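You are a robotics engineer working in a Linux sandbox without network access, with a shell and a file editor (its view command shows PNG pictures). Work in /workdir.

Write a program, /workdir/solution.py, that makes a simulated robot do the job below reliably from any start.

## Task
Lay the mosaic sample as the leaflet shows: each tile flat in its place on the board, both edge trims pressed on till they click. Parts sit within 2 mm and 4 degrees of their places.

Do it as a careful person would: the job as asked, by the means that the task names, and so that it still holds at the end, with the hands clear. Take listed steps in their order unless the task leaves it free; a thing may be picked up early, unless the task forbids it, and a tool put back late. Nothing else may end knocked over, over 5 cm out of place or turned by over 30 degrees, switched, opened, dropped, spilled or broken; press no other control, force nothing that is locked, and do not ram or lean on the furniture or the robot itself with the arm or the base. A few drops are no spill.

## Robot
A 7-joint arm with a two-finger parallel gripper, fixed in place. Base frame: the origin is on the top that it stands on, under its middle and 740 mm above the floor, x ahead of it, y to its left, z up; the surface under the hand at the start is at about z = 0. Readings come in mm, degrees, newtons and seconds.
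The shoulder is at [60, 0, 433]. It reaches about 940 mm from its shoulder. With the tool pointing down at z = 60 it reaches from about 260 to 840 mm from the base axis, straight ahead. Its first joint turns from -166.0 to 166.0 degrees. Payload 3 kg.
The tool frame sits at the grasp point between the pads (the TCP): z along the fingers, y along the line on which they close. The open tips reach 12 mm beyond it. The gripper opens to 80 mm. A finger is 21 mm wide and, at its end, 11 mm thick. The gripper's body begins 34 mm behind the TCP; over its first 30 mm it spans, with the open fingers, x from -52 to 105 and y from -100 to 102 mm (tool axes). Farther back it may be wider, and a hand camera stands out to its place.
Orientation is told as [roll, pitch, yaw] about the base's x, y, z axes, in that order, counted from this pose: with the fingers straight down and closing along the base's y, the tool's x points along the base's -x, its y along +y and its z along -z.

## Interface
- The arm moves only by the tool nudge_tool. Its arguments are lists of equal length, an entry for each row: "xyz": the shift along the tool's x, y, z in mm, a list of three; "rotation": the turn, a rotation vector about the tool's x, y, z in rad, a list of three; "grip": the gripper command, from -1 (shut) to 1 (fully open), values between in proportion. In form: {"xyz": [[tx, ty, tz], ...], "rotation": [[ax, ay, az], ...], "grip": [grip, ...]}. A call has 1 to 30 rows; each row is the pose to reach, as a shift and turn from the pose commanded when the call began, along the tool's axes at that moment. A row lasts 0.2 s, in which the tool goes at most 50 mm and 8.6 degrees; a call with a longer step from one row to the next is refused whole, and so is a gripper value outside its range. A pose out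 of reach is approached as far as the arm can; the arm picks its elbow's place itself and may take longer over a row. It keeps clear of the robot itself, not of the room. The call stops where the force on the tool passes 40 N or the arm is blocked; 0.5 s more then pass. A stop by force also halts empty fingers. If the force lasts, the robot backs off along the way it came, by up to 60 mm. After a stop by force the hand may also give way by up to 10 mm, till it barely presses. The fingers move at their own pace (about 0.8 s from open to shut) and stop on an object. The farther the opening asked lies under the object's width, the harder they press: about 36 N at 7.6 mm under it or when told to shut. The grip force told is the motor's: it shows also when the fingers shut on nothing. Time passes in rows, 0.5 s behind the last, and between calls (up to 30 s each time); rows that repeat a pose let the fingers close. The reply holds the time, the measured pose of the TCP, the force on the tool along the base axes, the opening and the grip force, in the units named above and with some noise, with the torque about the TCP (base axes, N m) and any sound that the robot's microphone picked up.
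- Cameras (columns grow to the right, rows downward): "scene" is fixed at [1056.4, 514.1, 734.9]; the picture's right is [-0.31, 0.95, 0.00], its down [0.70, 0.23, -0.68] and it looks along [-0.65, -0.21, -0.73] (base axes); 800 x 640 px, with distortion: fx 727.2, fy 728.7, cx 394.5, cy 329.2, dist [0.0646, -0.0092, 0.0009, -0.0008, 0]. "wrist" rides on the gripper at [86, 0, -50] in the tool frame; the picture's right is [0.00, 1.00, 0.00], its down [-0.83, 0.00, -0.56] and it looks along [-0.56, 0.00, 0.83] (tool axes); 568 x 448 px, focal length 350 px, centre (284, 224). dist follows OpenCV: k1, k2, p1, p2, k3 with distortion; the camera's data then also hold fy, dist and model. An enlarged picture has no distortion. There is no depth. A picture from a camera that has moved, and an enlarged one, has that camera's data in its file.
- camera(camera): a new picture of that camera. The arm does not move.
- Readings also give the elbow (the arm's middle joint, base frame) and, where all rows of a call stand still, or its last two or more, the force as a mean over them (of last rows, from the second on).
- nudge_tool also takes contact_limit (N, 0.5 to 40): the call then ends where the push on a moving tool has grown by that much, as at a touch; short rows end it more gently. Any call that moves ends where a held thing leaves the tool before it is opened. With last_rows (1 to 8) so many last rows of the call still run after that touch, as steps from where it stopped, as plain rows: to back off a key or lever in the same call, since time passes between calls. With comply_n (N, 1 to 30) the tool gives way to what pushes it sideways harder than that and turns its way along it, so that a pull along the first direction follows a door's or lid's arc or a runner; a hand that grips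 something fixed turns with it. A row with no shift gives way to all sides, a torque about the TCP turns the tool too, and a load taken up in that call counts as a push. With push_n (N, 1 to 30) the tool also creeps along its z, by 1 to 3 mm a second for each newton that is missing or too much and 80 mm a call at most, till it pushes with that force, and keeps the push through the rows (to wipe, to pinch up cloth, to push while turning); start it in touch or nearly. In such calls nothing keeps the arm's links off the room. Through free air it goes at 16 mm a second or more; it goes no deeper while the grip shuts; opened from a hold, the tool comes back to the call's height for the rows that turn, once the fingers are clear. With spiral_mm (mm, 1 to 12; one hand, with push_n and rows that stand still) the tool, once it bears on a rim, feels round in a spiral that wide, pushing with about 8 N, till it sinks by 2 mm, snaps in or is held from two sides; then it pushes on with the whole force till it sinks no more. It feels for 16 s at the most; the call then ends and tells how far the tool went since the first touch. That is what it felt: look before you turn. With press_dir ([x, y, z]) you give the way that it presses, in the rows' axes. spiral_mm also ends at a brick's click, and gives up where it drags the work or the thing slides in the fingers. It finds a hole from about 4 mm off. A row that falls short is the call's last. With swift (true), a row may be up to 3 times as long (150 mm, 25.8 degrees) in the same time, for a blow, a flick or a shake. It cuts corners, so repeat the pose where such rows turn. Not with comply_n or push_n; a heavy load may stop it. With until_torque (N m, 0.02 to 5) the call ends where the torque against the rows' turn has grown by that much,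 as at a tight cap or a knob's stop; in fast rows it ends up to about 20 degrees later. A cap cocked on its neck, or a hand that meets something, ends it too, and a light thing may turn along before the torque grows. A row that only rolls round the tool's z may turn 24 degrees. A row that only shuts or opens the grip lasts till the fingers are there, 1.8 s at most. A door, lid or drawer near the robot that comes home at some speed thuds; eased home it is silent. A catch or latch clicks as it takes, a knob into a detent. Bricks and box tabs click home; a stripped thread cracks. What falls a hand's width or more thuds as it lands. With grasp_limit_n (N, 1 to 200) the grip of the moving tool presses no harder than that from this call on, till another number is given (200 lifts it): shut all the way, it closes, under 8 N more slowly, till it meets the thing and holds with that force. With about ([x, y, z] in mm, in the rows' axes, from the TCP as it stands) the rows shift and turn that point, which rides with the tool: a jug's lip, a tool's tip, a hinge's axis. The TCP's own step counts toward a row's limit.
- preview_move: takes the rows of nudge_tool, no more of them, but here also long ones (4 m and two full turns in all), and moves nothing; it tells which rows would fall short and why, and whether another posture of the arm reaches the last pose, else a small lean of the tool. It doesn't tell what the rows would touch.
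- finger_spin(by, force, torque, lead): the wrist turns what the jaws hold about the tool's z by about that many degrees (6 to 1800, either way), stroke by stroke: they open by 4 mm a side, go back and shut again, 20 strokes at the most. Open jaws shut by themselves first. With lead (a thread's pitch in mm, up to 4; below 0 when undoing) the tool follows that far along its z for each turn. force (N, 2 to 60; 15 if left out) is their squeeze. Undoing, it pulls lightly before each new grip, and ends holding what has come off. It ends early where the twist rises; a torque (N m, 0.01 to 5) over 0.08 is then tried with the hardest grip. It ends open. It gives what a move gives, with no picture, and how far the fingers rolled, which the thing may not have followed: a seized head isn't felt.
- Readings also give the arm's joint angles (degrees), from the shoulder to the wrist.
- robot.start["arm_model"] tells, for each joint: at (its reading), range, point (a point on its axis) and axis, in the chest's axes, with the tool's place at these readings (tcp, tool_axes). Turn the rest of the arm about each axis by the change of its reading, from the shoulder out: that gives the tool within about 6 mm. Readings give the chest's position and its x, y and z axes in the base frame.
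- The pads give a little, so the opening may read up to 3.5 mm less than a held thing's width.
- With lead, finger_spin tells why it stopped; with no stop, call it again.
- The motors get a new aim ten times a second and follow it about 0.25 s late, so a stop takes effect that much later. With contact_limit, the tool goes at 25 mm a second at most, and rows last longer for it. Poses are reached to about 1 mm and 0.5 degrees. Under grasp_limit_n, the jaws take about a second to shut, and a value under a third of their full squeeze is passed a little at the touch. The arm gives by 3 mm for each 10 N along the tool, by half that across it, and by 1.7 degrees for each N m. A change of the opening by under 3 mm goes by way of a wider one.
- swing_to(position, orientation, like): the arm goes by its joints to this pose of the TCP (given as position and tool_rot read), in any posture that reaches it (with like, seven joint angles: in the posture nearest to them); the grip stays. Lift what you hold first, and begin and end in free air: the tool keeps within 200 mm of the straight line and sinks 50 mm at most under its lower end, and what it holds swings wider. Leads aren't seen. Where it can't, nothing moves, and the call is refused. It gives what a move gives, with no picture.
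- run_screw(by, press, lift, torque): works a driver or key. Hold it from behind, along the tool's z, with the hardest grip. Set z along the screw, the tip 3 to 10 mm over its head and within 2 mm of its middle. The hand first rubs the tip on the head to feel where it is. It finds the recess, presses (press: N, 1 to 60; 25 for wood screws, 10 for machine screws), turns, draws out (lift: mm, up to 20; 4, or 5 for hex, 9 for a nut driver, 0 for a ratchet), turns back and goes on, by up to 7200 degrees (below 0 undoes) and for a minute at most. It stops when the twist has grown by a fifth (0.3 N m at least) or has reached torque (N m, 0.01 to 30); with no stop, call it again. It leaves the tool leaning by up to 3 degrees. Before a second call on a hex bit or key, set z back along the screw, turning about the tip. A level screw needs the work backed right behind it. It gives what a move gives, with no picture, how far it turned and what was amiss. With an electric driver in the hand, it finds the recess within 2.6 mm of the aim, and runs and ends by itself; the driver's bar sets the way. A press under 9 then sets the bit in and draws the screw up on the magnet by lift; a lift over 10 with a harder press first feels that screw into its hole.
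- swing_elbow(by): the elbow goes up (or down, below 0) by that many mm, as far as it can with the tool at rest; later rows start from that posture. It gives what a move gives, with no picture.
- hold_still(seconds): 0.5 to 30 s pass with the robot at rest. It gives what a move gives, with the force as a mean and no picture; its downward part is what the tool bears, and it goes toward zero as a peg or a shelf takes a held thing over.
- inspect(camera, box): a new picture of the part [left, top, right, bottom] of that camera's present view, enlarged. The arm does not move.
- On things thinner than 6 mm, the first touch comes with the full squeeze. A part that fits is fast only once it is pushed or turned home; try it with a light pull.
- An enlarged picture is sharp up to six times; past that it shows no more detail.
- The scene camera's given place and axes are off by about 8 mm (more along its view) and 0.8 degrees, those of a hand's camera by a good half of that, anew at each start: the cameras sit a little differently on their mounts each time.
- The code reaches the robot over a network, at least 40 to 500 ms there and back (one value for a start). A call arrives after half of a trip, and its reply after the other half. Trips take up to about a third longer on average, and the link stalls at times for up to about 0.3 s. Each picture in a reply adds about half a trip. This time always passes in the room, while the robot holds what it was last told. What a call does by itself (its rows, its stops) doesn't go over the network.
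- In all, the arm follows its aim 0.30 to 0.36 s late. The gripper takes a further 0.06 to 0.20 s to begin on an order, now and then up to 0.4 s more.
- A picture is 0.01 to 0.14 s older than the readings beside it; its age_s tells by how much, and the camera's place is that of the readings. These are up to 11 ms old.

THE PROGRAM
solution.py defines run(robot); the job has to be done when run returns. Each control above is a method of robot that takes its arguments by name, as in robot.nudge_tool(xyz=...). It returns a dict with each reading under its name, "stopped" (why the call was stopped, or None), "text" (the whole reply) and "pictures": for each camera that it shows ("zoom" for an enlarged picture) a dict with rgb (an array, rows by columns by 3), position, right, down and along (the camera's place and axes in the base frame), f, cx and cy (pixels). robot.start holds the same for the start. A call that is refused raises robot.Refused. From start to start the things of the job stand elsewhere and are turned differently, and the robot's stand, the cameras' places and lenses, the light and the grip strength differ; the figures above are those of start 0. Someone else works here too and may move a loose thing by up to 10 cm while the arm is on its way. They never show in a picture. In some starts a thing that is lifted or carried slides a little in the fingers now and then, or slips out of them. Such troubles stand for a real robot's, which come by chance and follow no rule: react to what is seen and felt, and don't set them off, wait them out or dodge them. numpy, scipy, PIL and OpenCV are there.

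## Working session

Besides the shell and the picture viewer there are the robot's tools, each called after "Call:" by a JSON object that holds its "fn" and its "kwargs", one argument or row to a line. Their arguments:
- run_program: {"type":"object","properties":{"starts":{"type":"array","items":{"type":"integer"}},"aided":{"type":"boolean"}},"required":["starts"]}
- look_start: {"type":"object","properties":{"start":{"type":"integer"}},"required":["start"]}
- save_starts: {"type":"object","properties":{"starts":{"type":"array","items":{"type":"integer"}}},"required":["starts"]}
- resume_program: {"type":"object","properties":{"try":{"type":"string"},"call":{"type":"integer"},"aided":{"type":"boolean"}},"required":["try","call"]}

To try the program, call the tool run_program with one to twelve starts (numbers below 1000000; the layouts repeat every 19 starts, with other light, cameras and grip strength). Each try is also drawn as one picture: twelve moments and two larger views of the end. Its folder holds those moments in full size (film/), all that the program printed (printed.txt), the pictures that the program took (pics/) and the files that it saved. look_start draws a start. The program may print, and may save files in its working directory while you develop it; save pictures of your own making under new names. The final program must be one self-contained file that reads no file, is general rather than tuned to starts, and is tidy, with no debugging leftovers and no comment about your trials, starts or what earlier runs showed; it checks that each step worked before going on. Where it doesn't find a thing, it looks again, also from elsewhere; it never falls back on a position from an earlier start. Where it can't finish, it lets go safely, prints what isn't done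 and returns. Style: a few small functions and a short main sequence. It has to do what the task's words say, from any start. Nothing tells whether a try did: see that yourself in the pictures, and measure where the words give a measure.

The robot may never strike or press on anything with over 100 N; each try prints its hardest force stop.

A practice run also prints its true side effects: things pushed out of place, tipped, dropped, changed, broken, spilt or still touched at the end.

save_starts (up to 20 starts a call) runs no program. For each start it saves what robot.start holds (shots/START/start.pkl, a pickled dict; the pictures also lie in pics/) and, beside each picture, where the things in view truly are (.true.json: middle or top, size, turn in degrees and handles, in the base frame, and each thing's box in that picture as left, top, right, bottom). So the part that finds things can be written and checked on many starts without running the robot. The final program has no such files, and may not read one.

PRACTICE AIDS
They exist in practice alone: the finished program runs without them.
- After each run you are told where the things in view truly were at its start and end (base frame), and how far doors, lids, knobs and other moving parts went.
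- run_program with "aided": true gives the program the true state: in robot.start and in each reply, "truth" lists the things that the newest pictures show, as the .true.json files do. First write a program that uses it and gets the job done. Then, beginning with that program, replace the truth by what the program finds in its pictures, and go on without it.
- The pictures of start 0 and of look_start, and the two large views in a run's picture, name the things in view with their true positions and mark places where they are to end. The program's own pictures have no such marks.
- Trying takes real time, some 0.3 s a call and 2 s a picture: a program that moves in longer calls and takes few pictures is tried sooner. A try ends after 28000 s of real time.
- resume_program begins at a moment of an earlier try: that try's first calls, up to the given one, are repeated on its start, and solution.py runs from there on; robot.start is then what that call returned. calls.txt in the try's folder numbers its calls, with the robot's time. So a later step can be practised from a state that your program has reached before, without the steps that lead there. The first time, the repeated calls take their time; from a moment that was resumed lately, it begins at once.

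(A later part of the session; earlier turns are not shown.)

```bash
cd /workdir/dev; cat src/10_kit.py src/20_geo.py src/30_view.py src/40_pattern.py src/50_edges.py; cat overlay.py an.sh build.py ed.py
```

```text
"""Lay the mosaic sample: ten tiles into their pockets, then both edge trims onto their studs.

Lengths are in mm and angles in degrees. A frame is a 4 x 4 matrix. The hand's frame sits at the
grasp point with z up, y along the closing line and x pointing away from the hand camera.
"""
import copy
import itertools
from dataclasses import dataclass

import cv2
import numpy as np
from scipy.ndimage import gaussian_filter1d
from scipy.optimize import least_squares, linear_sum_assignment, minimize
from scipy.spatial.transform import Rotation

# ---------------------------------------------------------------- the kit

LARGE, LONG, SMALL, TRIM = (49, 49, 10), (49, 23, 10), (23, 23, 10), (184, 14, 11)
TILES = [LARGE, LONG, SMALL]
NAMES = {LARGE: "large tile", LONG: "long tile", SMALL: "small tile", TRIM: "edge trim"}

# The leaflet's steps in their order: colour, size and (x, y, yaw) from the middle of the grid.
STEPS = [
    ("white", LONG, (-65, -26, 0)), ("blue", LARGE, (-65, 13, 0)),
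    ("teal", LONG, (-26, -13, 90)), ("black", SMALL, (-26, 26, 0)),
    ("white", LARGE, (13, -13, 0)), ("grey", LONG, (13, 26, 0)),
    ("blue", SMALL, (52, -26, 0)), ("black", LONG, (52, 13, 90)),
    ("blue", LONG, (78, -13, 90)), ("teal", SMALL, (78, 26, 0)),
    ("gold", TRIM, (0, -47.5, 0)), ("gold", TRIM, (0, 47.5, 0)),
]

# How the tiles look against the wood of the table, in the terms of colour_of().
COLOURS = {"blue": (-0.22, -0.58, 0.35), "teal": (0.04, -0.79, 0.03), "white": (0.75, -0.37, -1.08),
           "grey": (0.07, -0.43, -0.85), "black": (-1.3, -0.47, -0.73)}

BOARD_TOP = 16.0
BOARD_SIZE, BOARD_MIDDLE = (228, 124, BOARD_TOP), np.array([-12, 0.65, BOARD_TOP])
LABEL = ((-121, -54), (-101, 54))
RIBS = [((-91, -39), (91, -39)), ((-91, 39), (91, 39)), ((-91, -13), (-39, -13)),
        ((-39, 13), (39, 13)), ((39, -13), (65, -13)), ((65, 13), (91, 13))]
RIBS += [((x, -39), (x, 39)) for x in (-91, -39, -13, 39, 65, 91)]
GRID_SIZE, STUD_SIZE, STUD_X, STUD_Y = (184, 80, 4.2), (7, 7, 6), 65, 47.5

# The leaflet's frame sits in the middle of its lower edge, with y pointing behind it.
SHEET_WIDTH, SHEET_LENGTH, SHEET_LEAN, LEAFLET_DEPTH = 420, 297, 28, 193


# ---------------------------------------------------------------- geometry

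def frames(rows):
    """Many frames at once, from rows of x, y, z, yaw, lean and roll."""
    out = np.tile(np.eye(4), (len(rows), 1, 1))
    out[:, :3, :3] = Rotation.from_euler("ZYX", rows[:, 3:], degrees=True).as_matrix()
    out[:, :3, 3] = rows[:, :3]
    return out


def frame(x=0.0, y=0.0, z=0.0, yaw=0.0, lean=0.0, roll=0.0):
    return frames(np.array([[x, y, z, yaw, lean, roll]]))[0]


def unframe(pose):
    """The x, y, z, yaw, lean and roll of a frame."""
    return np.r_[pose[:3, 3], Rotation.from_matrix(pose[:3, :3]).as_euler("ZYX", degrees=True)]


def apply(pose, points):
    return np.asarray(points, float) @ pose[:3, :3].T + pose[:3, 3]


def inverse(pose):
    return np.linalg.inv(pose)


def wrap(angle, period=360):
    return (angle + period / 2) % period - period / 2


def lattice(low, high, step=1e9):
    """Points that fill a box, at most a step apart; by default only its corners."""
    axes = [np.linspace(a, b, int(np.ceil((b - a) / step)) + 1) for a, b in zip(low, high)]
    return np.stack(np.meshgrid(*axes, indexing="ij"), -1).reshape(-1, len(axes))


def bounds(size, margin=0.0):
    """The box of a part in its own frame, which sits in the middle of its top face."""
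    x, y, z = size
    return np.array([-x / 2, -y / 2, -z]) - margin, np.array([x / 2, y / 2, 0]) + margin


def symmetry(size):
    """The least turn after which a part looks the same."""
    return 90 if size[0] == size[1] else 180


def box_distance(points, low, high):
    outside = np.maximum(np.subtract(low, points), np.subtract(points, high))
    return np.linalg.norm(outside.clip(0), axis=-1) + outside.max(-1).clip(max=0)


def on_sheet(points):
    """Points given along and up the leaflet's face, in the leaflet's frame."""
    along, up = np.asarray(points, float).T
    lean = np.radians(SHEET_LEAN)
    return np.c_[along, up * np.sin(lean), 2 + up * np.cos(lean)]


def ramp(value, zero, one):
    return np.clip((value - zero) / (one - zero), 0, 1)


# ---------------------------------------------------------------- pictures

def camera_frame(picture):
    out = np.eye(4)
    axes = np.array([picture["right"], picture["down"], picture["along"]], float).T
    out[:3, :3] = Rotation.from_matrix(axes).as_matrix()
    out[:3, 3] = picture["position"]
    return out


class View:
    """An undistorted picture, its camera's frame and a mask of the pixels worth looking at."""

    def __init__(self, picture, camera):
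        self.rgb = np.ascontiguousarray(picture["rgb"], np.float32)
        self.focal, self.centre = picture["f"], np.array([picture["cx"], picture["cy"]]) - 0.5
        self.camera = camera
        self.clear = np.zeros(self.rgb.shape[:2], np.float32)
        self.clear[3:-3, 3:-3] = 1

    def project(self, points, camera=None):
        local = apply(inverse(self.camera if camera is None else camera), points)
        return local[..., :2] / local[..., 2:].clip(1) * self.focal + self.centre

    def point_at(self, pixel, height):
        ray = self.camera[:3, :3] @ np.r_[(pixel - self.centre) / self.focal, 1]
        return self.camera[:3, 3] + ray * (height - self.camera[2, 3]) / min(ray[2], -1e-3)

    def hide(self, points, mask=None):
        """Strike the outline of a convex body from the mask."""
        points = points[apply(inverse(self.camera), points)[:, 2] > 8]
        if len(points) > 2:
            outline = cv2.convexHull(self.project(points).round().astype(np.int32))
            cv2.fillConvexPoly(self.clear if mask is None else mask, outline, 0)


def sample(image, pixels):
    """The image's values at an array of pixels; zero outside it."""
    flat = np.asarray(pixels, np.float32).reshape(-1, 2)
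    rows = np.r_[flat, np.zeros((-len(flat) % 1024, 2), np.float32)].reshape(-1, 1024, 2)
    values = cv2.remap(image, rows, None, cv2.INTER_LINEAR).reshape(-1, *image.shape[2:])
    return values[:len(flat)].reshape(*np.shape(pixels)[:-1], *image.shape[2:])


def tints(rgb):
    """Log brightness, and how much redder and bluer than green the pixels are."""
    red, green, blue = np.moveaxis(np.log(rgb + 8), -1, 0)
    return np.stack([green, red - green, blue - green], -1)


# ---------------------------------------------------------------- finding the board and the leaflet

WOOD, PAPER, DARK = (0, 0.14, -0.28), (0.3, 0, -0.03), (-0.55, -0.03, -0.1)
ORANGE, BLUE = (-0.2, 0.5, -0.75), (-0.45, -0.55, 0.35)


def make_pattern(patches, anchors, step, place=np.array):
    """Points with the tints expected there, and the middles of the orange patches among them."""
    groups = [(place(lattice(low, high, step)), tint) for low, high, tint in patches]
    return (np.concatenate([points for points, _ in groups]),
            np.concatenate([[tint] * len(points) for points, tint in groups]), place(anchors))


BOARD_PATTERN = make_pattern(
    [((-118, -50, 16), (-104, 50, 16), ORANGE), ((-96, -58, 16), (98, -45, 16), DARK),
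     ((-96, 45, 16), (98, 58, 16), DARK), ((97, -40, 16), (97, 40, 16), DARK),
     ((-96, -40, 16), (-96, 40, 16), DARK), ((-143, -60, 6), (-143, 60, 6), WOOD),
     ((119, -60, 6), (119, 60, 6), WOOD), ((-120, -79, 6), (100, -79, 6), WOOD),
     ((-120, 79, 6), (100, 79, 6), WOOD)], [(-111, 0, 16)], 8)

LEAFLET_PATTERN = make_pattern(
    [((44, 18), (50, 74), ORANGE), ((62, 45), (81, 64), BLUE), ((146, 29), (152, 48), BLUE),
     ((-154, 55), (-150, 72), ORANGE), ((-135, 63), (-119, 72), BLUE), ((132, 50), (136, 66), DARK),
     ((-170, 213), (-130, 227), DARK), ((120, 110), (200, 170), PAPER), ((-25, 10), (30, 75), PAPER),
     ((174, 10), (202, 85), PAPER), ((-202, 10), (-176, 85), PAPER), ((-200, 4), (200, 4), PAPER),
     ((-200, -14), (200, -14), WOOD)], [(47, 46), (-152, 64)], 10, on_sheet)


def find_pattern(view, pattern):
    """The frame in which a pattern with an orange patch matches the picture, or None."""
    points, expected, anchors = pattern
    tint = tints(cv2.GaussianBlur(view.rgb, (0, 0), 1.2))

    def mismatch(spot):
        pixels = view.project(apply(frame(spot[0], spot[1], 0, spot[2]), points))
        seen = sample(view.clear, pixels) > 0.99
        if seen.mean() < 0.6:
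            return 1.0
        found, wanted = sample(tint, pixels[seen]), expected[seen]
        found, wanted = found - found.mean(0), wanted - wanted.mean(0)
        return 1 - (found * wanted).sum() / (np.linalg.norm(found) * np.linalg.norm(wanted) + 1e-6)

    redness = (tint[..., 1] - np.percentile(tint[..., 1], 75) - 0.12).clip(0) * view.clear
    _, blobs, _, middles = cv2.connectedComponentsWithStats(
        cv2.dilate((redness > 0).astype(np.uint8), np.ones((5, 5), np.uint8)))
    spots = []
    for blob in 1 + np.argsort(-np.bincount(blobs.ravel(), redness.ravel() ** 2)[1:])[:8]:
        for anchor, yaw in itertools.product(anchors, range(0, 360, 4)):
            origin = view.point_at(middles[blob], anchor[2]) - apply(frame(yaw=yaw), anchor)
            spots.append((origin[0], origin[1], yaw))
    fits = [minimize(mismatch, spot, method="Nelder-Mead",
                     options={"initial_simplex": spot + np.eye(4, 3) * (8, 8, 3), "xatol": 0.3})
            for spot in sorted(spots, key=mismatch)[:4]]
    best = min(fits, key=lambda fit: fit.fun, default=None)
    view.dbg = None if best is None else best.fun
    if best is None or best.fun > 0.3:
        return None
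    return frame(best.x[0], best.x[1], 0, best.x[2])


# ---------------------------------------------------------------- exact poses from edges

def loop(corners):
    return [(corners[i - 1], corners[i]) for i in range(len(corners))]


def rectangle(low, high, z):
    """The corners of a level rectangle, anticlockwise."""
    return np.array([(low[0], low[1], z), (high[0], low[1], z), (high[0], high[1], z), (low[0], high[1], z)])


def board_edges(eye):
    """The board's clean edges as seen from a point, each with its brighter side on the left."""
    edges = loop(rectangle(*LABEL, BOARD_TOP))
    edges += [(end + BOARD_MIDDLE, start + BOARD_MIDDLE)
              for start, end in part_edges(BOARD_SIZE, eye - BOARD_MIDDLE, 2.2)]
    for ends in RIBS:
        for start, end in itertools.permutations(np.c_[ends, [BOARD_TOP] * 2]):
            right = np.cross(end - start, (0, 0, 1)) / np.linalg.norm(end - start)
            slope = right @ (start - eye) / (eye[2] - BOARD_TOP)
            if slope > 0.15:
                far_side = right * max(0.38 + 4.17 * slope, 0.95 + 2.5 * slope)
                edges.append((start + far_side, end + far_side))
    return edges


def leaflet_edges(eye):
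    return loop(on_sheet(rectangle((-SHEET_WIDTH / 2, 0), (SHEET_WIDTH / 2, SHEET_LENGTH), 0)[:, :2]))


def part_edges(size, eye, rounding=1.0):
    """The upper edges of a rounded box that stand out against the ground, as seen from a point."""
    low, high = bounds(size, -rounding)
    edges = []
    for start, end in loop(rectangle(low, high, high[2])):
        grazing = np.cross((end - start) / np.linalg.norm(end - start), eye - start)
        if grazing[2] > -rounding:
            offset = rounding * grazing / np.linalg.norm(grazing)
            edges.append((start + offset, end + offset))
    return edges


def match_edges(view, pose, camera, edges, reach, signed, spacing):
    """Points on a model's edges, with the nearby edges of the picture that they belong to."""
    points, ahead = [], []
    for start, end in edges:
        length = np.linalg.norm(end - start)
        for part in np.linspace(2.5, length - 2.5, max(int(length / spacing), 4)) / length:
            points.append(start + part * (end - start))
            ahead.append(points[-1] + (end - start) / length)
    if not points:
        return np.zeros((0, 3)), np.zeros((0, 2)), np.zeros((0, 2)), 0
    points = np.array(points)
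    pixels = view.project(apply(pose, points), camera)
    along = view.project(apply(pose, ahead), camera) - pixels
    scale = view.focal / apply(inverse(camera) @ pose, points)[:, 2].clip(20)
    left = along[:, ::-1] * (1, -1) / (np.linalg.norm(along, axis=1, keepdims=True) + 1e-9)
    offsets = np.linspace(-1.4, 1.4, 57) * reach
    lines = pixels[:, None] + (left * scale[:, None])[:, None] * offsets[:, None]
    seen = sample(view.clear, lines[:, 8:-8]).min(1) > 0.99
    profile = np.mean([sample(view.rgb, lines + k * along[:, None]) for k in (-1, -0.5, 0, 0.5, 1)], 0)
    blur = max(2.0, 0.8 / (np.median(scale) * reach / 20))
    rise = gaussian_filter1d(profile, blur, axis=1, order=1) * blur * 2.5
    strength = np.linalg.norm(rise, axis=2) * (rise.sum(2) > 0 if signed else 1)
    merit = (strength.clip(max=60) + 0.1 * strength) * np.exp(-0.5 * (offsets / reach) ** 2)
    peak = 8 + merit[:, 8:-8].argmax(1)
    rows = np.arange(len(points))
    for _ in range(4):
        peak = (peak + np.argmax([strength[rows, peak + k] for k in (-1, 0, 1)], 0) - 1).clip(1, 55)
    before, top, after = (strength[rows, peak + k] for k in (-1, 0, 1))
    shift = offsets[peak] + ((before - after) / (2 * (before + after - 2 * top) - 1e-6)).clip(-1, 1) * reach / 20
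    good = seen & (top > 8)
    found = pixels + left * (scale * shift)[:, None]
    return points[good], found[good], (left / scale[:, None])[good], seen.sum()


def fit_edges(looks, place, spread, reaches, signed=False, spacing=4):
    """Fit small changes to (view, edges) pairs; place(changes, view) gives the model's and camera's frames.

    Returns the changes, their standard errors and the share of the visible edge points that fit.
    """
    def misses(changes):
        out = []
        for (view, _), (points, found, across, _) in zip(looks, matches):
            pose, camera = place(changes, view)
            out.append(((view.project(apply(pose, points), camera) - found) * across).sum(1))
        return np.concatenate(out)

    def cost(changes):
        miss = misses(changes) / noise
        return np.r_[np.sign(miss) * np.sqrt(np.log1p(miss ** 2)), changes / spread]

    changes = np.zeros(len(spread))
    for reach in reaches:
        noise, matches = reach / 4, []
        for view, edges in looks:
            pose, camera = place(changes, view)
            eye = apply(inverse(pose), camera[:3, 3])
            matches.append(match_edges(view, pose, camera, edges(eye), reach, signed, spacing))
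        fit = least_squares(cost, changes, x_scale=spread, max_nfev=12)
        changes = fit.x
    errors = np.sqrt(np.diag(inverse(fit.jac.T @ fit.jac)))
    fit_edges.dbg = (matches, misses(changes))
    return changes, errors, (abs(misses(changes)) < 2 * noise).sum() / max(sum(m[3] for m in matches), 1)


# ======== development overlay
import pickle, time, traceback, sys, functools
np.set_printoptions(precision=2, suppress=True, linewidth=200)
LOG, STACK, G = [], [], {}
def _fmt(v):
    if isinstance(v, Part): return str(v)
    if isinstance(v, Bench) or isinstance(v, Arm) or isinstance(v, View): return ''
    if isinstance(v, Grasp): return f'G{v.spot.round(1)} o{v.opening}'
    if isinstance(v, np.ndarray): return str(unframe(v).round(1)) if v.shape == (4, 4) else str(v.round(2))
    if isinstance(v, (tuple, list)): return '(' + ' '.join(_fmt(a) for a in v) + ')'
    if isinstance(v, (float, np.floating)): return '%.2f' % v
    if callable(v): return ''
    return str(v)
def say(*a):
    G['out'].write('%4d %5.0f %s%s\n' % (G['n'], G['bench'].arm.reply['t'], ' ' * len(STACK), ' '.join(_fmt(x) for x in a))); G['out'].flush()
def _trace(f, show=True):
    @functools.wraps(f)
    def w(*a, **k):
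        STACK.append(f.__name__); w.dbg = None; t = time.process_time()
        try: r = f(*a, **k)
        finally: STACK.pop()
        if show is True or (show and show(r)): say(f.__name__, *[x for x in a if not isinstance(x, list)][:2 if f.__name__ == 'go' else 9], '->', r, '' if w.dbg is None else w.dbg, '[%.1f]' % (time.process_time() - t) if time.process_time() - t > 4 else '')
        return r
    return w
for _n in TRACE:
    if _n.lstrip('-') in globals(): globals()[_n.lstrip('-')] = _trace(globals()[_n.lstrip('-')], _n[0] != '-')
Bench.go = _trace(Bench.go, lambda r: not r)
Arm.settle = _trace(Arm.settle, lambda r: not r)
def _pack(items):
    for l in items:
        if 'view' not in l: continue
        v = l.pop('view'); l.update(png=cv2.imencode('.jpg', v.rgb.astype('u1'), [cv2.IMWRITE_JPEG_QUALITY, 98, cv2.IMWRITE_JPEG_SAMPLING_FACTOR, cv2.IMWRITE_JPEG_SAMPLING_FACTOR_444])[1], clear=cv2.imencode('.png', v.clear.astype('u1'))[1], f=v.focal, c=v.centre, camera=v.camera,
            sightings=[(s.size, s.pose, s.colour, s.score) for s in getattr(v, 'sightings', [])])
_look = Bench.look
def look(self, camera='wrist', box=None):
    _pack(LOG); v = _look(self, camera, box)
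    LOG.append(dict(n=G['n'], tag='/'.join(STACK), cam=camera, view=v, hand=self.arm.hand, width=self.arm.width, truth=G.get('truth'), board=self.board, leaflet=self.leaflet, mount=self.mount, err=self.camera_error['wrist'],
        held=None if self.held is None else self.parts.index(self.held), in_hand=None if self.in_hand is None else self.in_hand.copy(), part=G.get('part'), parts=[(p.pose, p.laid) for p in self.parts]))
    return v
Bench.look = look
_note = Bench.note_parts
def note(self, view, *a):
    r = _note(self, view, *a)
    if 'sight' not in STACK: say('noted', len(r), 'missing', [p for p in self.parts if not p.laid and p.pose is None])
    return r
Bench.note_parts = note
_lay = lay
def lay(bench, part):
    G['part'] = bench.parts.index(part); say('=====', G['part'], part, part.pose); n = G['n']
    try: _lay(bench, part)
    except Trouble as t:
        say('TROUBLE', t); print('TROUBLE', t)
        raise
lay.__wrapped__ = _lay
_let_go = let_go
def let_go(bench, pose, spare):
    if HOLD_PICS and 'place' in STACK:
        STACK.append('held'); bench.look(box=None if bench.held.size == TRIM else [142, 224, 426, 448]); STACK.pop()
    _let_go(bench, pose, spare)
_init = Bench.__init__
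def init(self, robot): _init(self, robot); G['bench'] = self
Bench.__init__ = init
class Spy:
    def __init__(s, r): s.r = r; s.start = r.start; s.Refused = r.Refused
    def __getattr__(s, name):
        def call(**k):
            try: r = getattr(s.r, name)(**k); G['n'] += 1
            except s.Refused as e: say('REFUSED', name, k.get('position'), np.round(G['bench'].arm.reply['joint angles']), str(e)[:40]); raise
            if name == 'swing_to': G['calls'].append((G['n'], 'SWING', {a: r[a] for a in ('t', 'position', 'tool_rot', 'contact_force', 'moment', 'gripper_width', 'joint angles')}))
            if name == 'inspect': G['truth'] = r.get('truth')
            if name == 'preview_move' and r.get('would fall short'): say('preview', r['would fall short'][:110])
            if name == 'nudge_tool':
                if r.get('heard') and not 'press_home' in STACK: say('heard', r['heard'], '/'.join(STACK), r['position'])
                if r['stopped'] and not ('feel_height' in STACK and 'asked' in r['stopped']): say('STOP', '/'.join(STACK), r['stopped'].split(': ')[-1].split(';')[0][:40], r['position'], r['contact_force'], r['gripper_width'])
                G['calls'].append((G['n'], '/'.join(STACK), {a: r[a] for a in ('t', 'position', 'tool_rot', 'contact_force', 'moment', 'gripper_width', 'joint angles')}))
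            return r
        return call
_run = run
def run(robot):
    G.update(n=0, out=open('trace.txt', 'w'), calls=[]); t = time.time()
    try: _run(Spy(robot))
    except Exception: print(traceback.format_exc()[-700:]); say(traceback.format_exc())
    _pack(LOG)
    pickle.dump((LOG, G['calls']), open('log.pkl', 'wb')); print('calls', G['n'], 'pics', len(LOG), 'real %.0f cpu %.0f mem %d' % (time.time() - t, time.process_time(), __import__('resource').getrusage(0).ru_maxrss / 1000))
HOLD_PICS = True
#!/bin/bash
# only the unusual lines of a trace; runs of previews and failed go's are counted
f=$(ls -d /workdir/runs/$(printf %03d $1)_start$2)/trace.txt
grep -v -E "survey  -> True|feel_height|=====|sight .*-> True|measure_hold  -> True|pick .*-> True|board_in_place  -> True|press_home.*-> True|find_fixtures|measure_leaflet  -> True|missing \(\)|thread_on.*\(0 |correct_scene|measure_board 1 -> True|STOP set_down the force|${4:-zzzz}" $f | sed -E 's/ +/ /g; s/would fall short: row [0-9, ]+//; s/ \(1 is at the shoulder\)//; s/; another pos.*//' | awk -v w=${3:-130} '/ preview /{p++; if(/body/)b++; else {match($0,/joint [0-9, ]+/); j=substr($0,RSTART,RLENGTH)}; next} / go .*False/{g++; last=$0; next} {if(p||g) print "   (" p+0 " previews, " b+0 " body " j "; " g+0 " go failed" substr(last,1,60) ")"; p=g=b=0; j=last=""; print substr($0,1,w)}'
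import glob,sys,re
src=''.join(open(f).read() for f in sorted(glob.glob('/workdir/dev/src/*.py')))
if 'final' in sys.argv:
    src=''.join(l for l in src.splitlines(True) if '.dbg' not in l and 'view.sightings' not in l)
else:
    extra=[a for a in sys.argv[1:] if a.endswith('.py')]
    src+=''.join(open(a).read() for a in extra)
    src+='\nTRACE='+repr(open('/workdir/dev/trace.lst').read().split())+open('/workdir/dev/overlay.py').read()
compile(src,'solution.py','exec'); open('/workdir/solution.py','w').write(src); print(len(src.splitlines()),'lines')
def sub(f,a,b):
    s=open('/workdir/dev/src/'+f.removesuffix('.py')+'.py').read(); assert s.count(a)==1,(f,a,s.count(a)); open('/workdir/dev/src/'+f.removesuffix('.py')+'.py','w').write(s.replace(a,b))
def between(f,a,b,new):
    s=open('/workdir/dev/src/'+f.removesuffix('.py')+'.py').read(); i=s.index(a); j=len(s) if b is None else s.index(b,i); open('/workdir/dev/src/'+f.removesuffix('.py')+'.py','w').write(s[:i]+new+s[j:])
```

```bash
cd /workdir/dev; cat src/55_outline.py src/60_parts.py; ls /workdir /workdir/dev
```

```text
# ---------------------------------------------------------------- searching for a part's outline

CHANCE = np.random.default_rng(0)


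def edge_field(view, blur):
    """The sharp edges of a view as vectors at twice the angle of their normal, with its mask behind them."""
    shade = cv2.GaussianBlur(np.sqrt(view.rgb + 20), (0, 0), 0.8)
    dx, dy = (cv2.Sobel(shade, -1, *order, scale=1 / 8) for order in ((1, 0), (0, 1)))
    doubled = np.dstack([(dx * dx - dy * dy).sum(2), 2 * (dx * dy).sum(2)])
    slope = np.sqrt(np.linalg.norm(doubled, axis=2)) + 1e-4
    weight = ramp(slope - cv2.medianBlur(np.uint8(np.clip(200 * slope, 0, 255)), 11) / 200, 0.02, 0.2)
    field = cv2.GaussianBlur(np.float32(doubled * (weight / slope ** 2)[..., None]), (0, 0), blur)
    return np.dstack([field * view.clear[..., None], view.clear])


def outline_scores(view, field, size, poses):
    """For each of many poses, how well a part's visible edges lie on those of the picture."""
    low, high = bounds(size, -0.3)
    edges = np.array([loop(rectangle(low, high, z)) for z in (high[2], low[2])]).reshape(8, 2, 3)
    local = inverse(view.camera) @ poses
    ends = np.einsum("nij,ekj->neki", local[:, :3, :3], edges) + local[:, None, None, :3, 3]
    ends = np.float32(ends[..., :2] / ends[..., 2:].clip(1) * view.focal + view.centre)
    along = ends[:, :, 1] - ends[:, :, 0]
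    steps = np.linspace(0.06, 0.94, 10, dtype=np.float32)[:, None]
    cosine, sine, clear = np.moveaxis(sample(field, ends[:, :, :1] + along[:, :, None] * steps).mean(2), -1, 0)
    angle = 2 * np.arctan2(along[..., 0], -along[..., 1])
    fit = cosine * np.cos(angle) + sine * np.sin(angle) + 0.25 * (1 - clear)
    eye = -np.einsum("nji,nj->ni", local[:, :3, :3], local[:, :3, 3])
    facing = np.cross(edges[:4, 1] - edges[:4, 0], eye[:, None] - edges[:4, 0])[..., 2] < 0
    return np.where(facing, (fit[:, :4] + fit[:, 4:]) / 2, fit[:, :4]).mean(1)


def rank_poses(looks, size, poses):
    """Many poses and their scores on (view, field) pairs, the best first."""
    scores = np.concatenate([np.mean([outline_scores(view, field, size, batch) for view, field in looks], 0)
                             for batch in np.array_split(poses, len(poses) // 5000 + 1)])
    return poses[np.argsort(-scores)], np.sort(scores)[::-1]


def search_pose(looks, size, seeds, spread, count):
    """Try ever smaller random changes to one or more poses. Returns the best, and its score."""
    best = np.reshape(seeds, (-1, 4, 4))
    for narrowing in (1, 0.35, 0.15, 0.07, 0.03):
        changes = CHANCE.uniform(-narrowing, narrowing, (count, 6)) * spread
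        tried = best[CHANCE.integers(len(best), size=count)] @ frames(changes)
        poses, scores = rank_poses(looks, size, np.r_[best, tried])
        best = poses[:1 + int(narrowing * count / 100)]
    return best[0], scores[0]


# ---------------------------------------------------------------- finding loose parts

CELL = 1.5


@dataclass
class Sighting:
    size: tuple
    pose: np.ndarray
    colour: np.ndarray
    score: float
    whole: bool


def stencil(size, yaw, sweep, shape=None, at=None):
    """Masks of a part's top face, of its whole outline and of a ring round that, on a grid of cells."""
    corners = apply(frame(yaw=yaw), rectangle(*bounds(size), 0))[:, :2] / CELL
    outline = np.r_[corners, corners + sweep * size[2] / CELL]
    if shape is None:
        at = np.ceil(abs(outline).max(0) + 4).astype(int)
        shape = 2 * at[::-1] + 1
    top, whole = np.zeros((2, *shape), np.uint8)
    for mask, points in ((top, corners), (whole, outline)):
        cv2.fillConvexPoly(mask, cv2.convexHull(((points + at) * 16).astype(np.int32)), 1, shift=4)
    ring = cv2.dilate(whole, np.ones((7, 7), np.uint8)) - whole
    return cv2.erode(top, np.ones((3, 3), np.uint8)), whole, ring


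def best_stencil(likeness, sizes, sweep):
    """The score, size, yaw and cell of the part that explains a patch of a likeness map best."""
    def score(size, yaw):
        top, _, ring = stencil(size, yaw, sweep)
        kernel = np.float32(top / top.sum() - ring / ring.sum())
        _, peak, _, at = cv2.minMaxLoc(cv2.filter2D(likeness, -1, kernel, borderType=cv2.BORDER_CONSTANT))
        return peak, size, yaw, at

    step = 3 if TRIM in sizes else 9
    _, size, yaw, _ = max(score(size, yaw) for size in sizes for yaw in range(0, symmetry(size), step))
    return max(score(size, yaw + turn * step / 3) for turn in (-1, 0, 1))


def table_tints(view, ground):
    """The picture's tints at a grid of points, less those of the wood around, and where they are known."""
    pixels = view.project(ground)
    clear = sample(view.clear, pixels) > 0.99
    tint = cv2.GaussianBlur(sample(tints(view.rgb), pixels), (0, 0), 0.7)
    if clear.sum() < 400:
        return tint, clear & False
    warmth = tint[..., 1] - tint[..., 2]
    wood = np.median(tint[clear & (warmth >= min(0.12, np.median(warmth[clear])))], 0)
    plain = clear & (abs(tint - wood)[..., 1:] < (0.1, 0.25)).all(-1)
    coarse = np.where(plain[..., None], tint, wood)[::4, ::4]
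    coarse = cv2.medianBlur(np.uint8(np.clip(128 + 200 * (coarse - wood), 0, 255)), 15)
    return tint - wood - (cv2.resize(np.float32(coarse), clear.shape[::-1]) - 128) / 200, clear


def colour_of(bright, red, blue):
    """A tile's brightness and red tint as shares of its contrast with the wood, and that contrast's log."""
    contrast = max(blue - red, 0.1)
    return np.array([np.clip(bright / contrast, -1.3, 1), red / contrast, np.log(contrast)])


def tint_of(colour):
    """The tints that a tile of the named colour shows."""
    bright, red, contrast = COLOURS[colour]
    return np.array([bright, red, red + 1]) * np.exp(contrast) + WOOD


def ground_grid(middle, span, height):
    axis = np.arange(-span, span, CELL)
    return np.dstack([*np.meshgrid(middle[0] + axis, middle[1] + axis), np.full((len(axis),) * 2, height)])


def find_tiles(view, middle, span):
    """The tiles that lie flat on the table in a square round a point; they are all bluer than its wood."""
    ground = ground_grid(middle, span, 10.0)
    tint, clear = table_tints(view, ground)
    bright, red, blue = np.moveaxis(tint, -1, 0)
    grain = np.median(abs(blue - red)[clear]) if clear.any() else 0
    level = cv2.dilate(cv2.blur(blue - red, (3, 3)), np.ones((5, 5), np.uint8))
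    likeness = ramp((blue - red) / level.clip(np.clip(7 * grain, 0.2, 0.3)), 0.36, 0.64)
    vivid, bluish = red < -0.45, blue + 0.25 * red > 0.17
    shades = [vivid & bluish, vivid & ~bluish, ~vivid & (bright > -0.4), ~vivid & (bright <= -0.4)]
    solid = cv2.morphologyEx(np.uint8(likeness * clear > 0.5), cv2.MORPH_OPEN, np.ones((3, 3), np.uint8))
    count, blobs, stats, middles = cv2.connectedComponentsWithStats(solid)
    least, found = 210 / CELL ** 2, []
    for blob in range(1, count):
        left, top, width, height, area = stats[blob]
        if not least < area < 9000 / CELL ** 2 or max(width, height) * CELL > 150:
            continue
        crop = np.s_[max(top - 10, 0):top + height + 10, max(left - 10, 0):left + width + 10]
        eye = view.camera[:3, 3] - ground[int(middles[blob][1]), int(middles[blob][0])]
        sweep = eye[:2] / (eye[2] + 10)
        mine = blobs[crop] == blob
        rest = np.float32(np.where(clear[crop], likeness[crop], 0.45))
        while (rest * mine).sum() > least:
            patch = rest * (mine | (blobs[crop] == 0))
            best = best_stencil(patch, TILES, sweep)
            for shade in shades if best[0] < 0.75 else ():
                if least < (patch * shade[crop]).sum() < 0.85 * patch.sum():
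                    best = max(best, best_stencil(patch * shade[crop], TILES, sweep))
            score, size, yaw, at = best
            face, whole, ring = (mask > 0 for mask in stencil(size, yaw, sweep, rest.shape, at))
            if score < 0.6 or clear[crop][face].mean() < 0.6 or clear[crop][ring].mean() < 0.4:
                break
            rest[whole] = 0
            colour = colour_of(*np.median(tint[crop][face & clear[crop]], 0))
            pose = frame(*ground[crop][at[1], at[0]], yaw)
            found.append(Sighting(size, pose, colour, score, clear[crop][ring].mean() > 0.85))
    return found


def find_trims(view, middle, span):
    """The trims on the table, from their straight edges: their brass often mirrors the wood's own colour."""
    field, guesses = edge_field(view, 1.0), []
    segments = cv2.createLineSegmentDetector().detect(np.uint8(view.rgb[..., 2]))[0]
    for segment, height in itertools.product([] if segments is None else segments.reshape(-1, 2, 2), (0, TRIM[2])):
        start, end = (view.point_at(pixel, height)[:2] for pixel in segment)
        spare = TRIM[0] - np.linalg.norm(end - start)
        if (-15 < spare < 140 and abs(start - middle[:2]).max() < span and np.ptp(segment, axis=0).max() > 15
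                and sample(view.clear, np.linspace(*segment, 9)).mean() > 0.7):
            edge = frame(*(start + end) / 2, TRIM[2], np.degrees(np.arctan2(*(end - start)[::-1])))
            poses = edge @ frames(np.array([(x, y, 0, 0, 0, 0) for y in (-7, 7)
                                            for x in np.arange(-spare / 2 - 10, spare / 2 + 10, 1.5)]))
            scores = outline_scores(view, field, TRIM, poses)
            guesses.append((scores.max(), poses[scores.argmax()]))
    found, tint = [], tints(view.rgb)
    for _, guess in sorted(guesses, key=lambda guess: -guess[0])[:14]:
        pose, score = search_pose([(view, field)], TRIM, guess, (4, 3, 0, 2, 0, 0), 200)
        pixels = view.project(apply(pose, lattice((-88, -30, 0), (88, 30, 0), 6)))
        strips, clear = sample(tint, pixels).reshape(-1, 11, 3), sample(view.clear, pixels).reshape(-1, 11) > 0.5
        left, face, right = (np.median(strips[:, band][clear[:, band]], 0) if clear[:, band].any() else None
                             for band in (np.s_[:2], np.s_[5:6], np.s_[9:]))
        sides = [side for side in (left, right) if side is not None]
        if face is not None and sides:
            yellower = np.clip(np.mean(sides, 0)[2] - face[2], -0.3, 0.3)
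            unlike = np.linalg.norm((sides[0] - sides[-1]) * (0.4, 1, 1))
            score += 0.2 + 0.7 * yellower - 0.25 * ramp(unlike, 0.08, 0.25)
            found.append(Sighting(TRIM, pose, None, score, clear[:, 5].mean() > 0.9))
    found.sort(key=lambda seen: -seen.score)
    spine = lattice((-TRIM[0] / 2, 0, 0), (TRIM[0] / 2, 0, 0), 8)
    return [seen for rank, seen in enumerate(found)
            if all(box_distance(apply(inverse(other.pose) @ seen.pose, spine), *bounds(TRIM)).min() >= 5
                   for other in found[:rank])]
/workdir:
dev
pics
runs
shots
solution.py
start0
v

/workdir/dev:
all.py
an.sh
build.py
ch1.py
ch2.py
ch3.py
ch4.py
ch5.py
ch6.py
ch7.py
ch8.py
ch9.py
cl.py
col.py
d1.py
d1b.py
d2.py
d3.py
d4.py
d5.py
d6.py
d7.py
d8.py
dd.py
dl.py
dr.py
drops42.pkl
drops43.pkl
ds.py
ds2.py
e1.py
e2.py
e3.py
e4.py
e5.py
e6.py
e7.py
e8.py
ed.py
elb.py
ev.pkl
ev.py
ev2.py
exp1.py
g4.py
g5.py
g6.py
geo.py
geo2.py
geo3.py
k2.py
k3.py
kin.py
lay.py
lib.py
lib0.py
lint.py
mv.py
overlay.py
p1.py
p2.py
p3.py
p4.py
p5.py
pics.py
show.py
src
src_v2
src_v3
src_v4
src_v5
src_v6
src_v7
src_v8
t1.py
t10.py
t11.py
t12.py
t13.py
t14.py
t15.py
t16.py
t17.py
t18.py
t2.py
t3.py
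t4.py
t5.py
t6.py
t7.py
t8.py
t9.py
tidy1.py
tr.sh
trace.lst
x3.npy
x3b.npy
x_drop.py
x_off.py
x_only.py
x_thr.py
```

```bash
cd /workdir/dev; cp -r src src_v9; head -90 /workdir/runs/045_start130/trace.txt | sed -E 's/ +/ /g' | cut -c1-170
```

```text
 2 2 find_fixtures -> None 
 20 32 measure_board 1 -> True ([ 3.1 -1.26 1.29 -3.39 4.11 -3.95 -1.32 0.77 0.1 ] 0.88 5 1) 
 26 42 measure_leaflet -> True 
 30 50 correct_scene_camera -> None ([ 5.02 5.41 8.69 0.14 0.04 -0.18] (True True)) 
 31 50 noted 11 missing (white long tile)
 37 63 noted 8 missing ()
 38 63 noted 12 missing ()
 41 68 ===== 0 white long tile [221.8 -19.2 10. 57. 0. 0. ]
 48 78 sight white long tile -> True (1.00 True [ 0.82 -0.37 -0.79] [221.6 -13.6 10. 55.7 0. 0. ]) 
 49 78 preview row 2, 3, 4, 5 (row 2: the arm would meet the robot's body; short by 26.0 mm and 1.0 degrees; no clear posture
 50 78 preview row 3, 4, 5, 6, 7 (row 3: the arm would meet the robot's body; short by 14.0 mm and 1.0 degrees; no clear post
 51 78 preview row 15, 16, 17 (row 15: the arm would meet the robot's body; short by 6.0 mm and 0.0 degrees; no clear posture
 52 78 preview row 20, 21, 22 (row 20: the arm would meet the robot's body; short by 6.0 mm and 0.0 degrees; no clear posture
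 53 78 preview row 16, 17, 18 (row 16: the arm would meet the robot's body; short by 5.0 mm and 0.0 degrees; no clear posture
 53 78 go [221.59 -13.58 38.5 155.72 0. ] -> False 
 54 78 preview row 5 (row 5: the arm would meet the robot's body; short by 14.0 mm and 0.0 degrees; no clear posture reaches 
 55 78 preview row 7 (row 7: the arm would meet the robot's body; short by 15.0 mm and 0.0 degrees; no clear posture reaches 
 56 78 preview row 17 (row 17: the arm would meet the robot's body; short by 15.0 mm and 0.0 degrees; no clear posture reache
 57 78 preview row 22 (row 22: the arm would meet the robot's body; short by 15.0 mm and 0.0 degrees; no clear posture reache
 58 78 preview row 20 (row 20: the arm would meet the robot's body; short by 9.0 mm and 0.0 degrees; no clear posture reaches
 58 78 go [221.59 -13.58 38.5 160.72 0. ] -> False 
 65 94 pick white long tile G[221.6 -13.6 16.4 150.7 -12. ] o64.81812228969167 -> False 
 71 99 sight white long tile -> True (1.00 True [ 0.77 -0.37 -0.79] [161.9 -54.3 10. 57.3 0. 0. ]) 
 71 99 shove white long tile <generator object pushes at 0x7f9cd8aac7c0> -> False 
 78 114 sight gold edge trim -> True (1.01 True None [ 421.2 102.1 11. -175.9 0. 0. ]) 
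 84 125 pick gold edge trim G[496. 107.5 15.5 184.1 0. ] o28 -> False 
 84 125 take_rake white long tile -> True 
 96 158 rake white long tile -> None 
 96 158 free_up white long tile -> None [5.1]
 99 163 STOP set_down the force on the tool changed by as much (452.70 83.80 15.40) (0.00 0.10 0.30) 13.70
 102 172 set_down -> None 
 109 183 sight white long tile -> True (0.97 True [ 0.79 -0.36 -0.82] [226.2 -4.7 10. 41.8 0. 0. ]) 
 110 183 preview row 4, 5, 6, 7, 8, 9 (row 4: the arm would meet the robot's body; short by 0.0 mm and 3.0 degrees; another pos
 111 183 preview row 5, 6, 7, 8, 9, 10, 11 (row 5: the arm would meet the robot's body; short by 1.0 mm and 4.0 degrees; anothe
 112 183 preview row 18, 19, 20 (row 18: the arm would meet the robot's body; short by 6.0 mm and 0.0 degrees; another posture 
 113 183 preview row 22, 23, 24, 25 (row 22: the arm would meet the robot's body; short by 7.0 mm and 0.0 degrees; another post
 114 183 preview row 19, 20, 21 (row 19: the arm would meet the robot's body; short by 6.0 mm and 0.0 degrees; another posture 
 114 183 go [226.2 -4.72 38.5 206.76 0. ] -> False 
 115 183 preview row 8, 9, 10 (row 8: the arm would meet the robot's body; short by 21.0 mm and 0.0 degrees; another posture of
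 116 183 preview row 8, 9, 10, 11, 12 (row 8: the arm would meet the robot's body; short by 16.0 mm and 1.0 degrees; another po
 117 183 preview row 20, 21, 22 (row 20: the arm would meet the robot's body; short by 8.0 mm and 0.0 degrees; another posture 
 118 183 preview row 24, 25, 26 (row 24: the arm would meet the robot's body; short by 6.0 mm and 0.0 degrees; another posture 
 119 183 preview row 21, 22 (row 21: the arm would meet the robot's body; short by 11.0 mm and 0.0 degrees; another posture of 
 119 183 go [226.2 -4.72 40.42 216.76 -12. ] -> False 
 120 183 preview row 3, 4, 5, 6, 7 (row 3: the arm would meet the robot's body; short by 2.0 mm and 7.0 degrees; no clear postu
 121 183 preview row 4, 5, 6, 7, 8, 9 (row 4: the arm would meet the robot's body; short by 1.0 mm and 7.0 degrees; no clear po
 122 183 preview row 19 (row 19: the arm would meet the robot's body; short by 23.0 mm and 0.0 degrees; no clear posture reache
 123 183 preview row 21, 22, 23, 24 (row 21: the arm would meet the robot's body; short by 4.0 mm and 0.0 degrees; no clear pos
 124 183 preview row 20 (row 20: the arm would meet the robot's body; short by 25.0 mm and 0.0 degrees; no clear posture reache
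 124 183 go [226.2 -4.72 38.5 151.76 0. ] -> False 
 125 183 preview row 4, 5, 6, 7, 8 (row 4: the arm would meet the robot's body; short by 0.0 mm and 4.0 degrees; another postur
 126 183 preview row 5, 6, 7, 8, 9, 10 (row 5: the arm would meet the robot's body; short by 1.0 mm and 4.0 degrees; another po
 128 190 go [226.2 -4.72 38.5 201.76 0. ] -> False 
 129 190 preview row 2 (row 2: the arm would meet the robot's body; short by 2.0 mm and 3.0 degrees; another posture of the arm
 135 201 pick white long tile G[228.5 -2.5 14.5 206.8 0. ] o45.016141538134285 -> False 
 136 201 preview row 1 (row 1: the arm would meet the robot's body; short by 32.0 mm and 0.0 degrees; another posture of the ar
 137 201 preview row 1, 2 (row 1: the arm would meet the robot's body; short by 16.0 mm and 0.0 degrees; another posture of the
 144 215 STOP set_down the force on the tool changed by as much (528.80 97.00 17.30) (1.00 -0.20 0.70) 22.00
 147 223 set_down -> None 
 150 225 sight white long tile -> True (1.00 True [ 0.8 -0.37 -0.8 ] [523.5 97.1 10. 0.5 0. 0. ]) 
 158 237 measure_hold -> True (-0.83 0.43) 
 159 239 pick white long tile G[523.5 97.1 15.5 180.5 0. ] o37 -> True 
 186 280 measure_board 0.10 -> True ([ 0.93 -0.04 -0.68 0.92 0.44 -0.04 0.18 -0.32 0.12] 0.82 6 2) 
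 188 280 heard thud place/carry/board_in_place/keep_record/go (439.10 -25.70 199.70)
 191 285 board_in_place -> False ([0.45 1.6 0.16] [0.05 0.07 0.06] 0.94) 
 218 327 measure_board 0.10 -> True ([-0.65 -0.44 -0.45 0.39 -0.37 0.07 0.27 -0.15 -0.1 ] 0.83 6 2) 
 223 332 board_in_place -> False ([0.7 1.12 0.32] [0.05 0.06 0.06] 0.88) 
 227 340 board_in_place -> True ([0.2 0.7 0.29] [0.06 0.07 0.06] 0.91) 
 254 395 press_home white long tile -> False (4.00 3.90 4.00) 
 260 406 change_on_board white long tile -> [444.9 -0.6 28. 132. 0. 0. ] 0.42 
 270 423 fit_freely white long tile [444.9 -0.6 28. 132. 0. 0. ] -> ([438.9 -27.3 28.3 95.6 -4.3 -1.2] 0.63) 
 270 423 find_dropped white long tile -> None 
 276 437 pick white long tile G[438.9 -27.3 34.1 95.6 0. ] o37.0 -> False 
 279 440 STOP set_down the force on the tool changed by as much (539.00 -27.60 17.50) (-0.10 -1.00 1.00) 22.00
 282 448 set_down -> None 
 285 450 sight white long tile -> True (1.00 True [ 0.76 -0.38 -0.99] [539.2 -27.3 10. 97.4 0. 0. ]) 
 294 463 measure_hold -> True (0.26 0.54) 
 295 465 pick white long tile G[539.2 -27.3 15.5 97.4 0. ] o37 -> True 
 298 469 board_in_place -> True ([0.3 0.4 0.1] [0.05 0.07 0.06] 0.97) 
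 324 505 press_home white long tile -> True (-0.10) 
 330 516 ===== 1 blue large tile [483.9 254.7 10. 72. 0. 0. ]
 333 520 sight blue large tile -> True (0.99 True [-0.22 -0.5 0.11] [484.8 252.8 10. 73.7 0. 0. ]) 
 343 535 measure_hold -> True (-0.59 0.61) 
 344 537 pick blue large tile G[484.8 252.8 15.5 73.7 0. ] o63 -> True 
 347 540 board_in_place -> True ([0.22 0.77 0.38] [0.07 0.08 0.08] 0.86) 
 370 573 press_home blue large tile -> True (0.00) 
 374 579 ===== 2 teal long tile [173.4 122.7 10. 6. 0. 0. ]
 382 594 sight teal long tile -> True (1.00 True [-0.01 -0.85 0.82] [179.6 124.5 10. 6.3 0. 0. ]) 
 388 606 pick teal long tile G[179.6 124.5 17.8 186.3 -25. ] o37.0 -> False 
 395 618 STOP set_down the force on the tool changed by as much (460.80 245.10 20.40) (0.80 -0.30 0.20) 22.30
```

```bash
cd /workdir/runs; grep -h "measure_board" 04[345]_start*/trace.txt | sed -E 's/ +/ /g' | cut -c1-150; echo; for d in 04[45]_start*; do echo -n "$d: "; grep board_in_place $d/trace.txt | sed -E 's/ +/ /g; s/.*-> (True|False) \(\[ ?([^]]*)\].*\] ([0-9.]+)\)/\2 \3/' | awk '{m=$1>$2?$1:$2; printf "%.1f/%.1f ", m, $3} END{print ""}'; done
```

```text
 29 37 measure_board 1 -> True ([ 0.18 -0.48 -0.37 1.19 -1.01 -1.81 0.06 -0.26 0.17] 0.99 8 4) 
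 30 37 measure_board 1 -> True ([ 0.91 -0.46 0.43 0.82 1.87 0.81 0.32 -0.22 0.13] 1.00 8 3) 
 29 39 measure_board 1 -> True ([ 1.27 -0.62 -0.54 -1.99 -0.35 0.53 0.07 -0.29 0.87] 0.96 8 4) 
 30 37 measure_board 1 -> True ([-0.11 0.52 0.2 -4.47 -1.67 -0.74 -0.56 0.49 0.01] 0.99 8 3) 
1448 2524 measure_board 0.10 -> True ([-0.6 -0.72 -0.1 0.34 0.05 0.18 0.01 -0.07 0.01] 0.99 8 3) 
 30 35 measure_board 1 -> True ([ 5.18 -0.36 -0.1 2.07 -2.11 4.3 0.15 -0.48 0.64] 0.99 8 3) 
 31 39 measure_board 1 -> True ([ 0.28 -0.71 -0.42 1.71 -6.59 -3.42 -0.47 0.31 -0.21] 0.98 8 4) 
 32 38 measure_board 1 -> True ([-0.53 1. -0.45 -2.31 -1.56 -6.86 0.33 -0.16 0.13] 0.93 8 4) 
 32 41 measure_board 1 -> True ([ 0.3 -0.7 0.31 -3.65 0.89 -1.04 -0.25 -0.27 0.15] 0.97 8 4) 
 30 32 measure_board 1 -> True ([-0.46 -0.8 0.39 2.14 -1.08 1.85 -0.31 0.29 -0.07] 0.98 8 4) 
 30 33 measure_board 1 -> True ([ 1.86 -0.43 -0.11 -1.01 1.3 -1.1 -0.4 -0. 0.06] 1.00 8 3) 
 30 34 measure_board 1 -> True ([-3.48 2.6 0.4 3.97 0.7 -9.92 -0.38 0.12 0.21] 0.98 8 2) 
 30 33 measure_board 1 -> True ([ -1.84 -0.06 0.42 6.1 -0.89 -12.98 -0.52 -0.04 0.27] 1.00 8 4) 
 31 42 measure_board 1 -> True ([-0.21 -1.54 -0.56 1.17 -1.8 -3.77 0.26 -0.29 -0.14] 0.97 8 4) 
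 29 35 measure_board 1 -> True ([-0.45 -0. -0.38 2.73 3.49 -5. -0.03 0.06 0.5 ] 0.97 8 4) 
 30 36 measure_board 1 -> True ([ 2.48 0.75 -0.4 3.01 -0.45 3. 0.21 0.15 0.16] 0.96 8 4) 
 30 49 measure_board 1 -> True ([-0.18 -0.9 0.58 -1.47 -0.03 2.78 -0.26 0.07 0.25] 0.99 8 4) 
 30 38 measure_board 1 -> True ([ 0.36 -0.18 0.05 1.27 1.6 -1.67 0.06 0.2 -0.12] 0.99 8 4) 
 20 32 measure_board 1 -> True ([ 3.1 -1.26 1.29 -3.39 4.11 -3.95 -1.32 0.77 0.1 ] 0.88 5 1) 
 186 280 measure_board 0.10 -> True ([ 0.93 -0.04 -0.68 0.92 0.44 -0.04 0.18 -0.32 0.12] 0.82 6 2) 
 218 327 measure_board 0.10 -> True ([-0.65 -0.44 -0.45 0.39 -0.37 0.07 0.27 -0.15 -0.1 ] 0.83 6 2) 
 617 957 measure_board 0.10 -> True ([ 1.35 0.93 -0.04 0.55 1.14 0.19 0.11 -0.16 0.24] 0.89 6 2) 
 29 38 measure_board 1 -> True ([ 2.91 -1.99 0.28 0.66 -2.26 4.23 -0.04 0.15 0.28] 0.99 8 4) 
 30 38 measure_board 1 -> True ([-1.8 -1.47 0.57 0.5 -3.81 -2.54 -0.02 -0.06 -0.52] 0.97 8 2) 
 30 36 measure_board 1 -> True ([-0.78 -0.35 -0.04 -0.6 -1.23 -8.64 -0. 0.23 -0.04] 0.85 8 4) 
 31 38 measure_board 1 -> True ([ 0. -0.51 -0.44 -0.96 4.26 -1.19 0.12 -0.3 -0.34] 0.98 8 4) 
 31 36 measure_board 1 -> True ([ 0.3 -2.06 -0.09 0.01 -2.35 1.73 0.25 0.06 0.08] 0.98 8 4) 
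 30 34 measure_board 1 -> True ([ 0.05 1.12 0.27 -5.97 0.64 -8.53 -0.27 0.67 -0.23] 0.97 8 3) 
 31 37 measure_board 1 -> True ([ 2.19 -0.31 -0.33 1.02 -1.84 -0.66 -0.05 -0.19 0.22] 0.98 8 4) 
 30 48 measure_board 1 -> True ([ 2.57 0.65 -0.14 -4.02 1.63 18.19 -0.12 -0.21 -0.26] 0.97 7 3) 
 29 43 measure_board 1 -> True ([ 0.01 -0.41 -0.03 2.86 -5.32 -1.05 -0.03 -0.39 0.04] 0.98 8 4) 

044_start120: 0.1/0.1 0.2/0.2 0.2/0.0 0.3/0.1 0.1/0.1 0.1/0.1 0.5/0.3 0.2/0.2 0.5/0.2 0.4/0.2 0.3/0.3 0.5/0.3 0.3/0.1 
044_start121: 0.1/0.1 0.3/0.2 0.4/0.1 0.2/0.1 0.4/0.0 0.6/0.2 0.1/0.1 0.2/0.2 0.3/0.2 0.1/0.1 0.3/0.3 0.7/0.2 0.2/0.0 
044_start123: 0.2/0.1 0.1/0.1 0.2/0.1 0.2/0.1 0.5/0.2 0.5/0.1 0.2/0.3 0.2/0.1 0.1/0.1 0.6/0.0 0.4/0.1 0.4/0.1 0.1/0.1 
044_start124: 0.2/0.1 0.3/0.1 0.1/0.0 0.1/0.0 0.3/0.4 0.4/0.3 0.3/0.1 0.4/0.2 0.3/0.1 0.4/0.5 0.1/0.2 0.3/0.3 0.1/0.1 
044_start125: 0.2/0.0 0.3/0.0 0.2/0.0 0.3/0.0 0.2/0.1 0.1/0.2 0.4/0.1 0.1/0.2 0.0/0.1 0.5/0.4 0.2/0.1 0.1/0.2 0.2/0.1 
044_start126: 0.3/0.1 0.1/0.1 0.1/0.1 0.1/0.2 0.4/0.2 0.7/0.1 0.3/0.1 0.3/0.1 0.3/0.0 0.5/0.1 0.1/0.3 0.2/0.2 0.4/0.2 
044_start127: 0.4/0.1 0.3/0.3 0.3/0.0 0.4/0.1 0.9/0.1 0.8/0.1 0.5/0.1 0.4/0.1 0.1/0.2 0.5/0.3 0.5/0.1 0.5/0.1 0.2/0.0 
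044_start128: 0.2/0.0 0.1/0.0 0.2/0.0 0.2/0.0 0.4/0.0 0.3/0.1 0.1/0.1 0.5/0.1 0.5/0.0 0.3/0.4 0.1/0.0 0.3/0.0 0.0/0.0 
044_start129: 0.3/0.1 0.4/0.2 0.2/0.1 0.4/0.1 0.2/0.1 0.2/0.1 0.2/0.2 0.5/0.2 0.3/0.1 0.6/0.5 0.1/0.4 0.1/0.3 0.2/0.1 
045_start130: 280.0/0.0 1.6/0.2 1.1/0.3 0.7/0.3 0.4/0.1 0.8/0.4 0.2/0.0 0.3/0.2 0.4/0.1 0.8/0.2 1.2/0.1 0.4/0.3 
045_start131: 0.7/0.0 0.2/0.2 0.1/0.1 0.4/0.3 0.1/0.1 0.1/0.0 0.6/0.3 0.7/0.1 0.8/0.3 1.0/0.5 0.1/0.3 0.3/0.0 0.3/0.1 
045_start132: 0.1/0.1 0.2/0.2 0.5/0.1 0.1/0.0 0.3/0.1 0.5/0.2 0.3/0.3 0.1/0.1 0.2/0.0 0.3/0.3 0.1/0.2 0.3/0.1 0.3/0.1 
045_start133: 0.3/0.2 0.1/0.3 0.1/0.0 0.9/0.1 0.2/0.1 0.3/0.2 0.5/0.0 0.3/0.1 0.6/0.4 0.2/0.5 0.2/0.7 0.2/0.1 0.2/0.1 
045_start134: 0.2/0.1 0.2/0.1 0.4/0.1 0.3/0.0 0.1/0.1 0.1/0.2 0.3/0.2 0.2/0.0 0.2/0.2 0.3/0.4 0.4/0.3 0.1/0.2 0.3/0.1 
045_start135: 0.1/0.0 0.4/0.0 0.1/0.1 0.1/0.1 0.2/0.2 0.1/0.2 0.2/0.1 0.5/0.0 0.3/0.1 0.5/0.4 0.5/0.3 0.1/0.1 0.3/0.1 
045_start136: 0.4/0.1 0.0/0.2 0.2/0.1 0.2/0.2 0.5/0.2 0.5/0.1 0.4/0.2 0.2/0.0 0.5/0.2 0.4/0.3 0.3/0.2 0.3/0.2 0.5/0.1 
045_start137: 0.3/0.1 0.5/0.3 0.1/0.1 0.4/0.0 0.3/0.0 0.5/0.1 0.1/0.2 0.2/0.1 0.3/0.0 0.6/0.5 0.2/0.2 0.6/0.3 0.2/0.0 
045_start138: 0.3/0.1 0.1/0.1 0.2/0.1 0.0/0.1 0.4/0.1 0.4/0.0 0.3/0.1 0.2/0.0 0.4/0.0 0.3/0.1 0.5/0.3 0.3/0.2 0.5/0.2 
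045_start144: 0.2/0.1 0.5/0.1 0.2/0.1 0.1/0.1 0.2/0.1 0.4/0.3 0.6/0.2 0.5/0.1 0.0/0.0 0.6/0.3 0.4/0.1 0.1/0.2 0.2/0.0 
```

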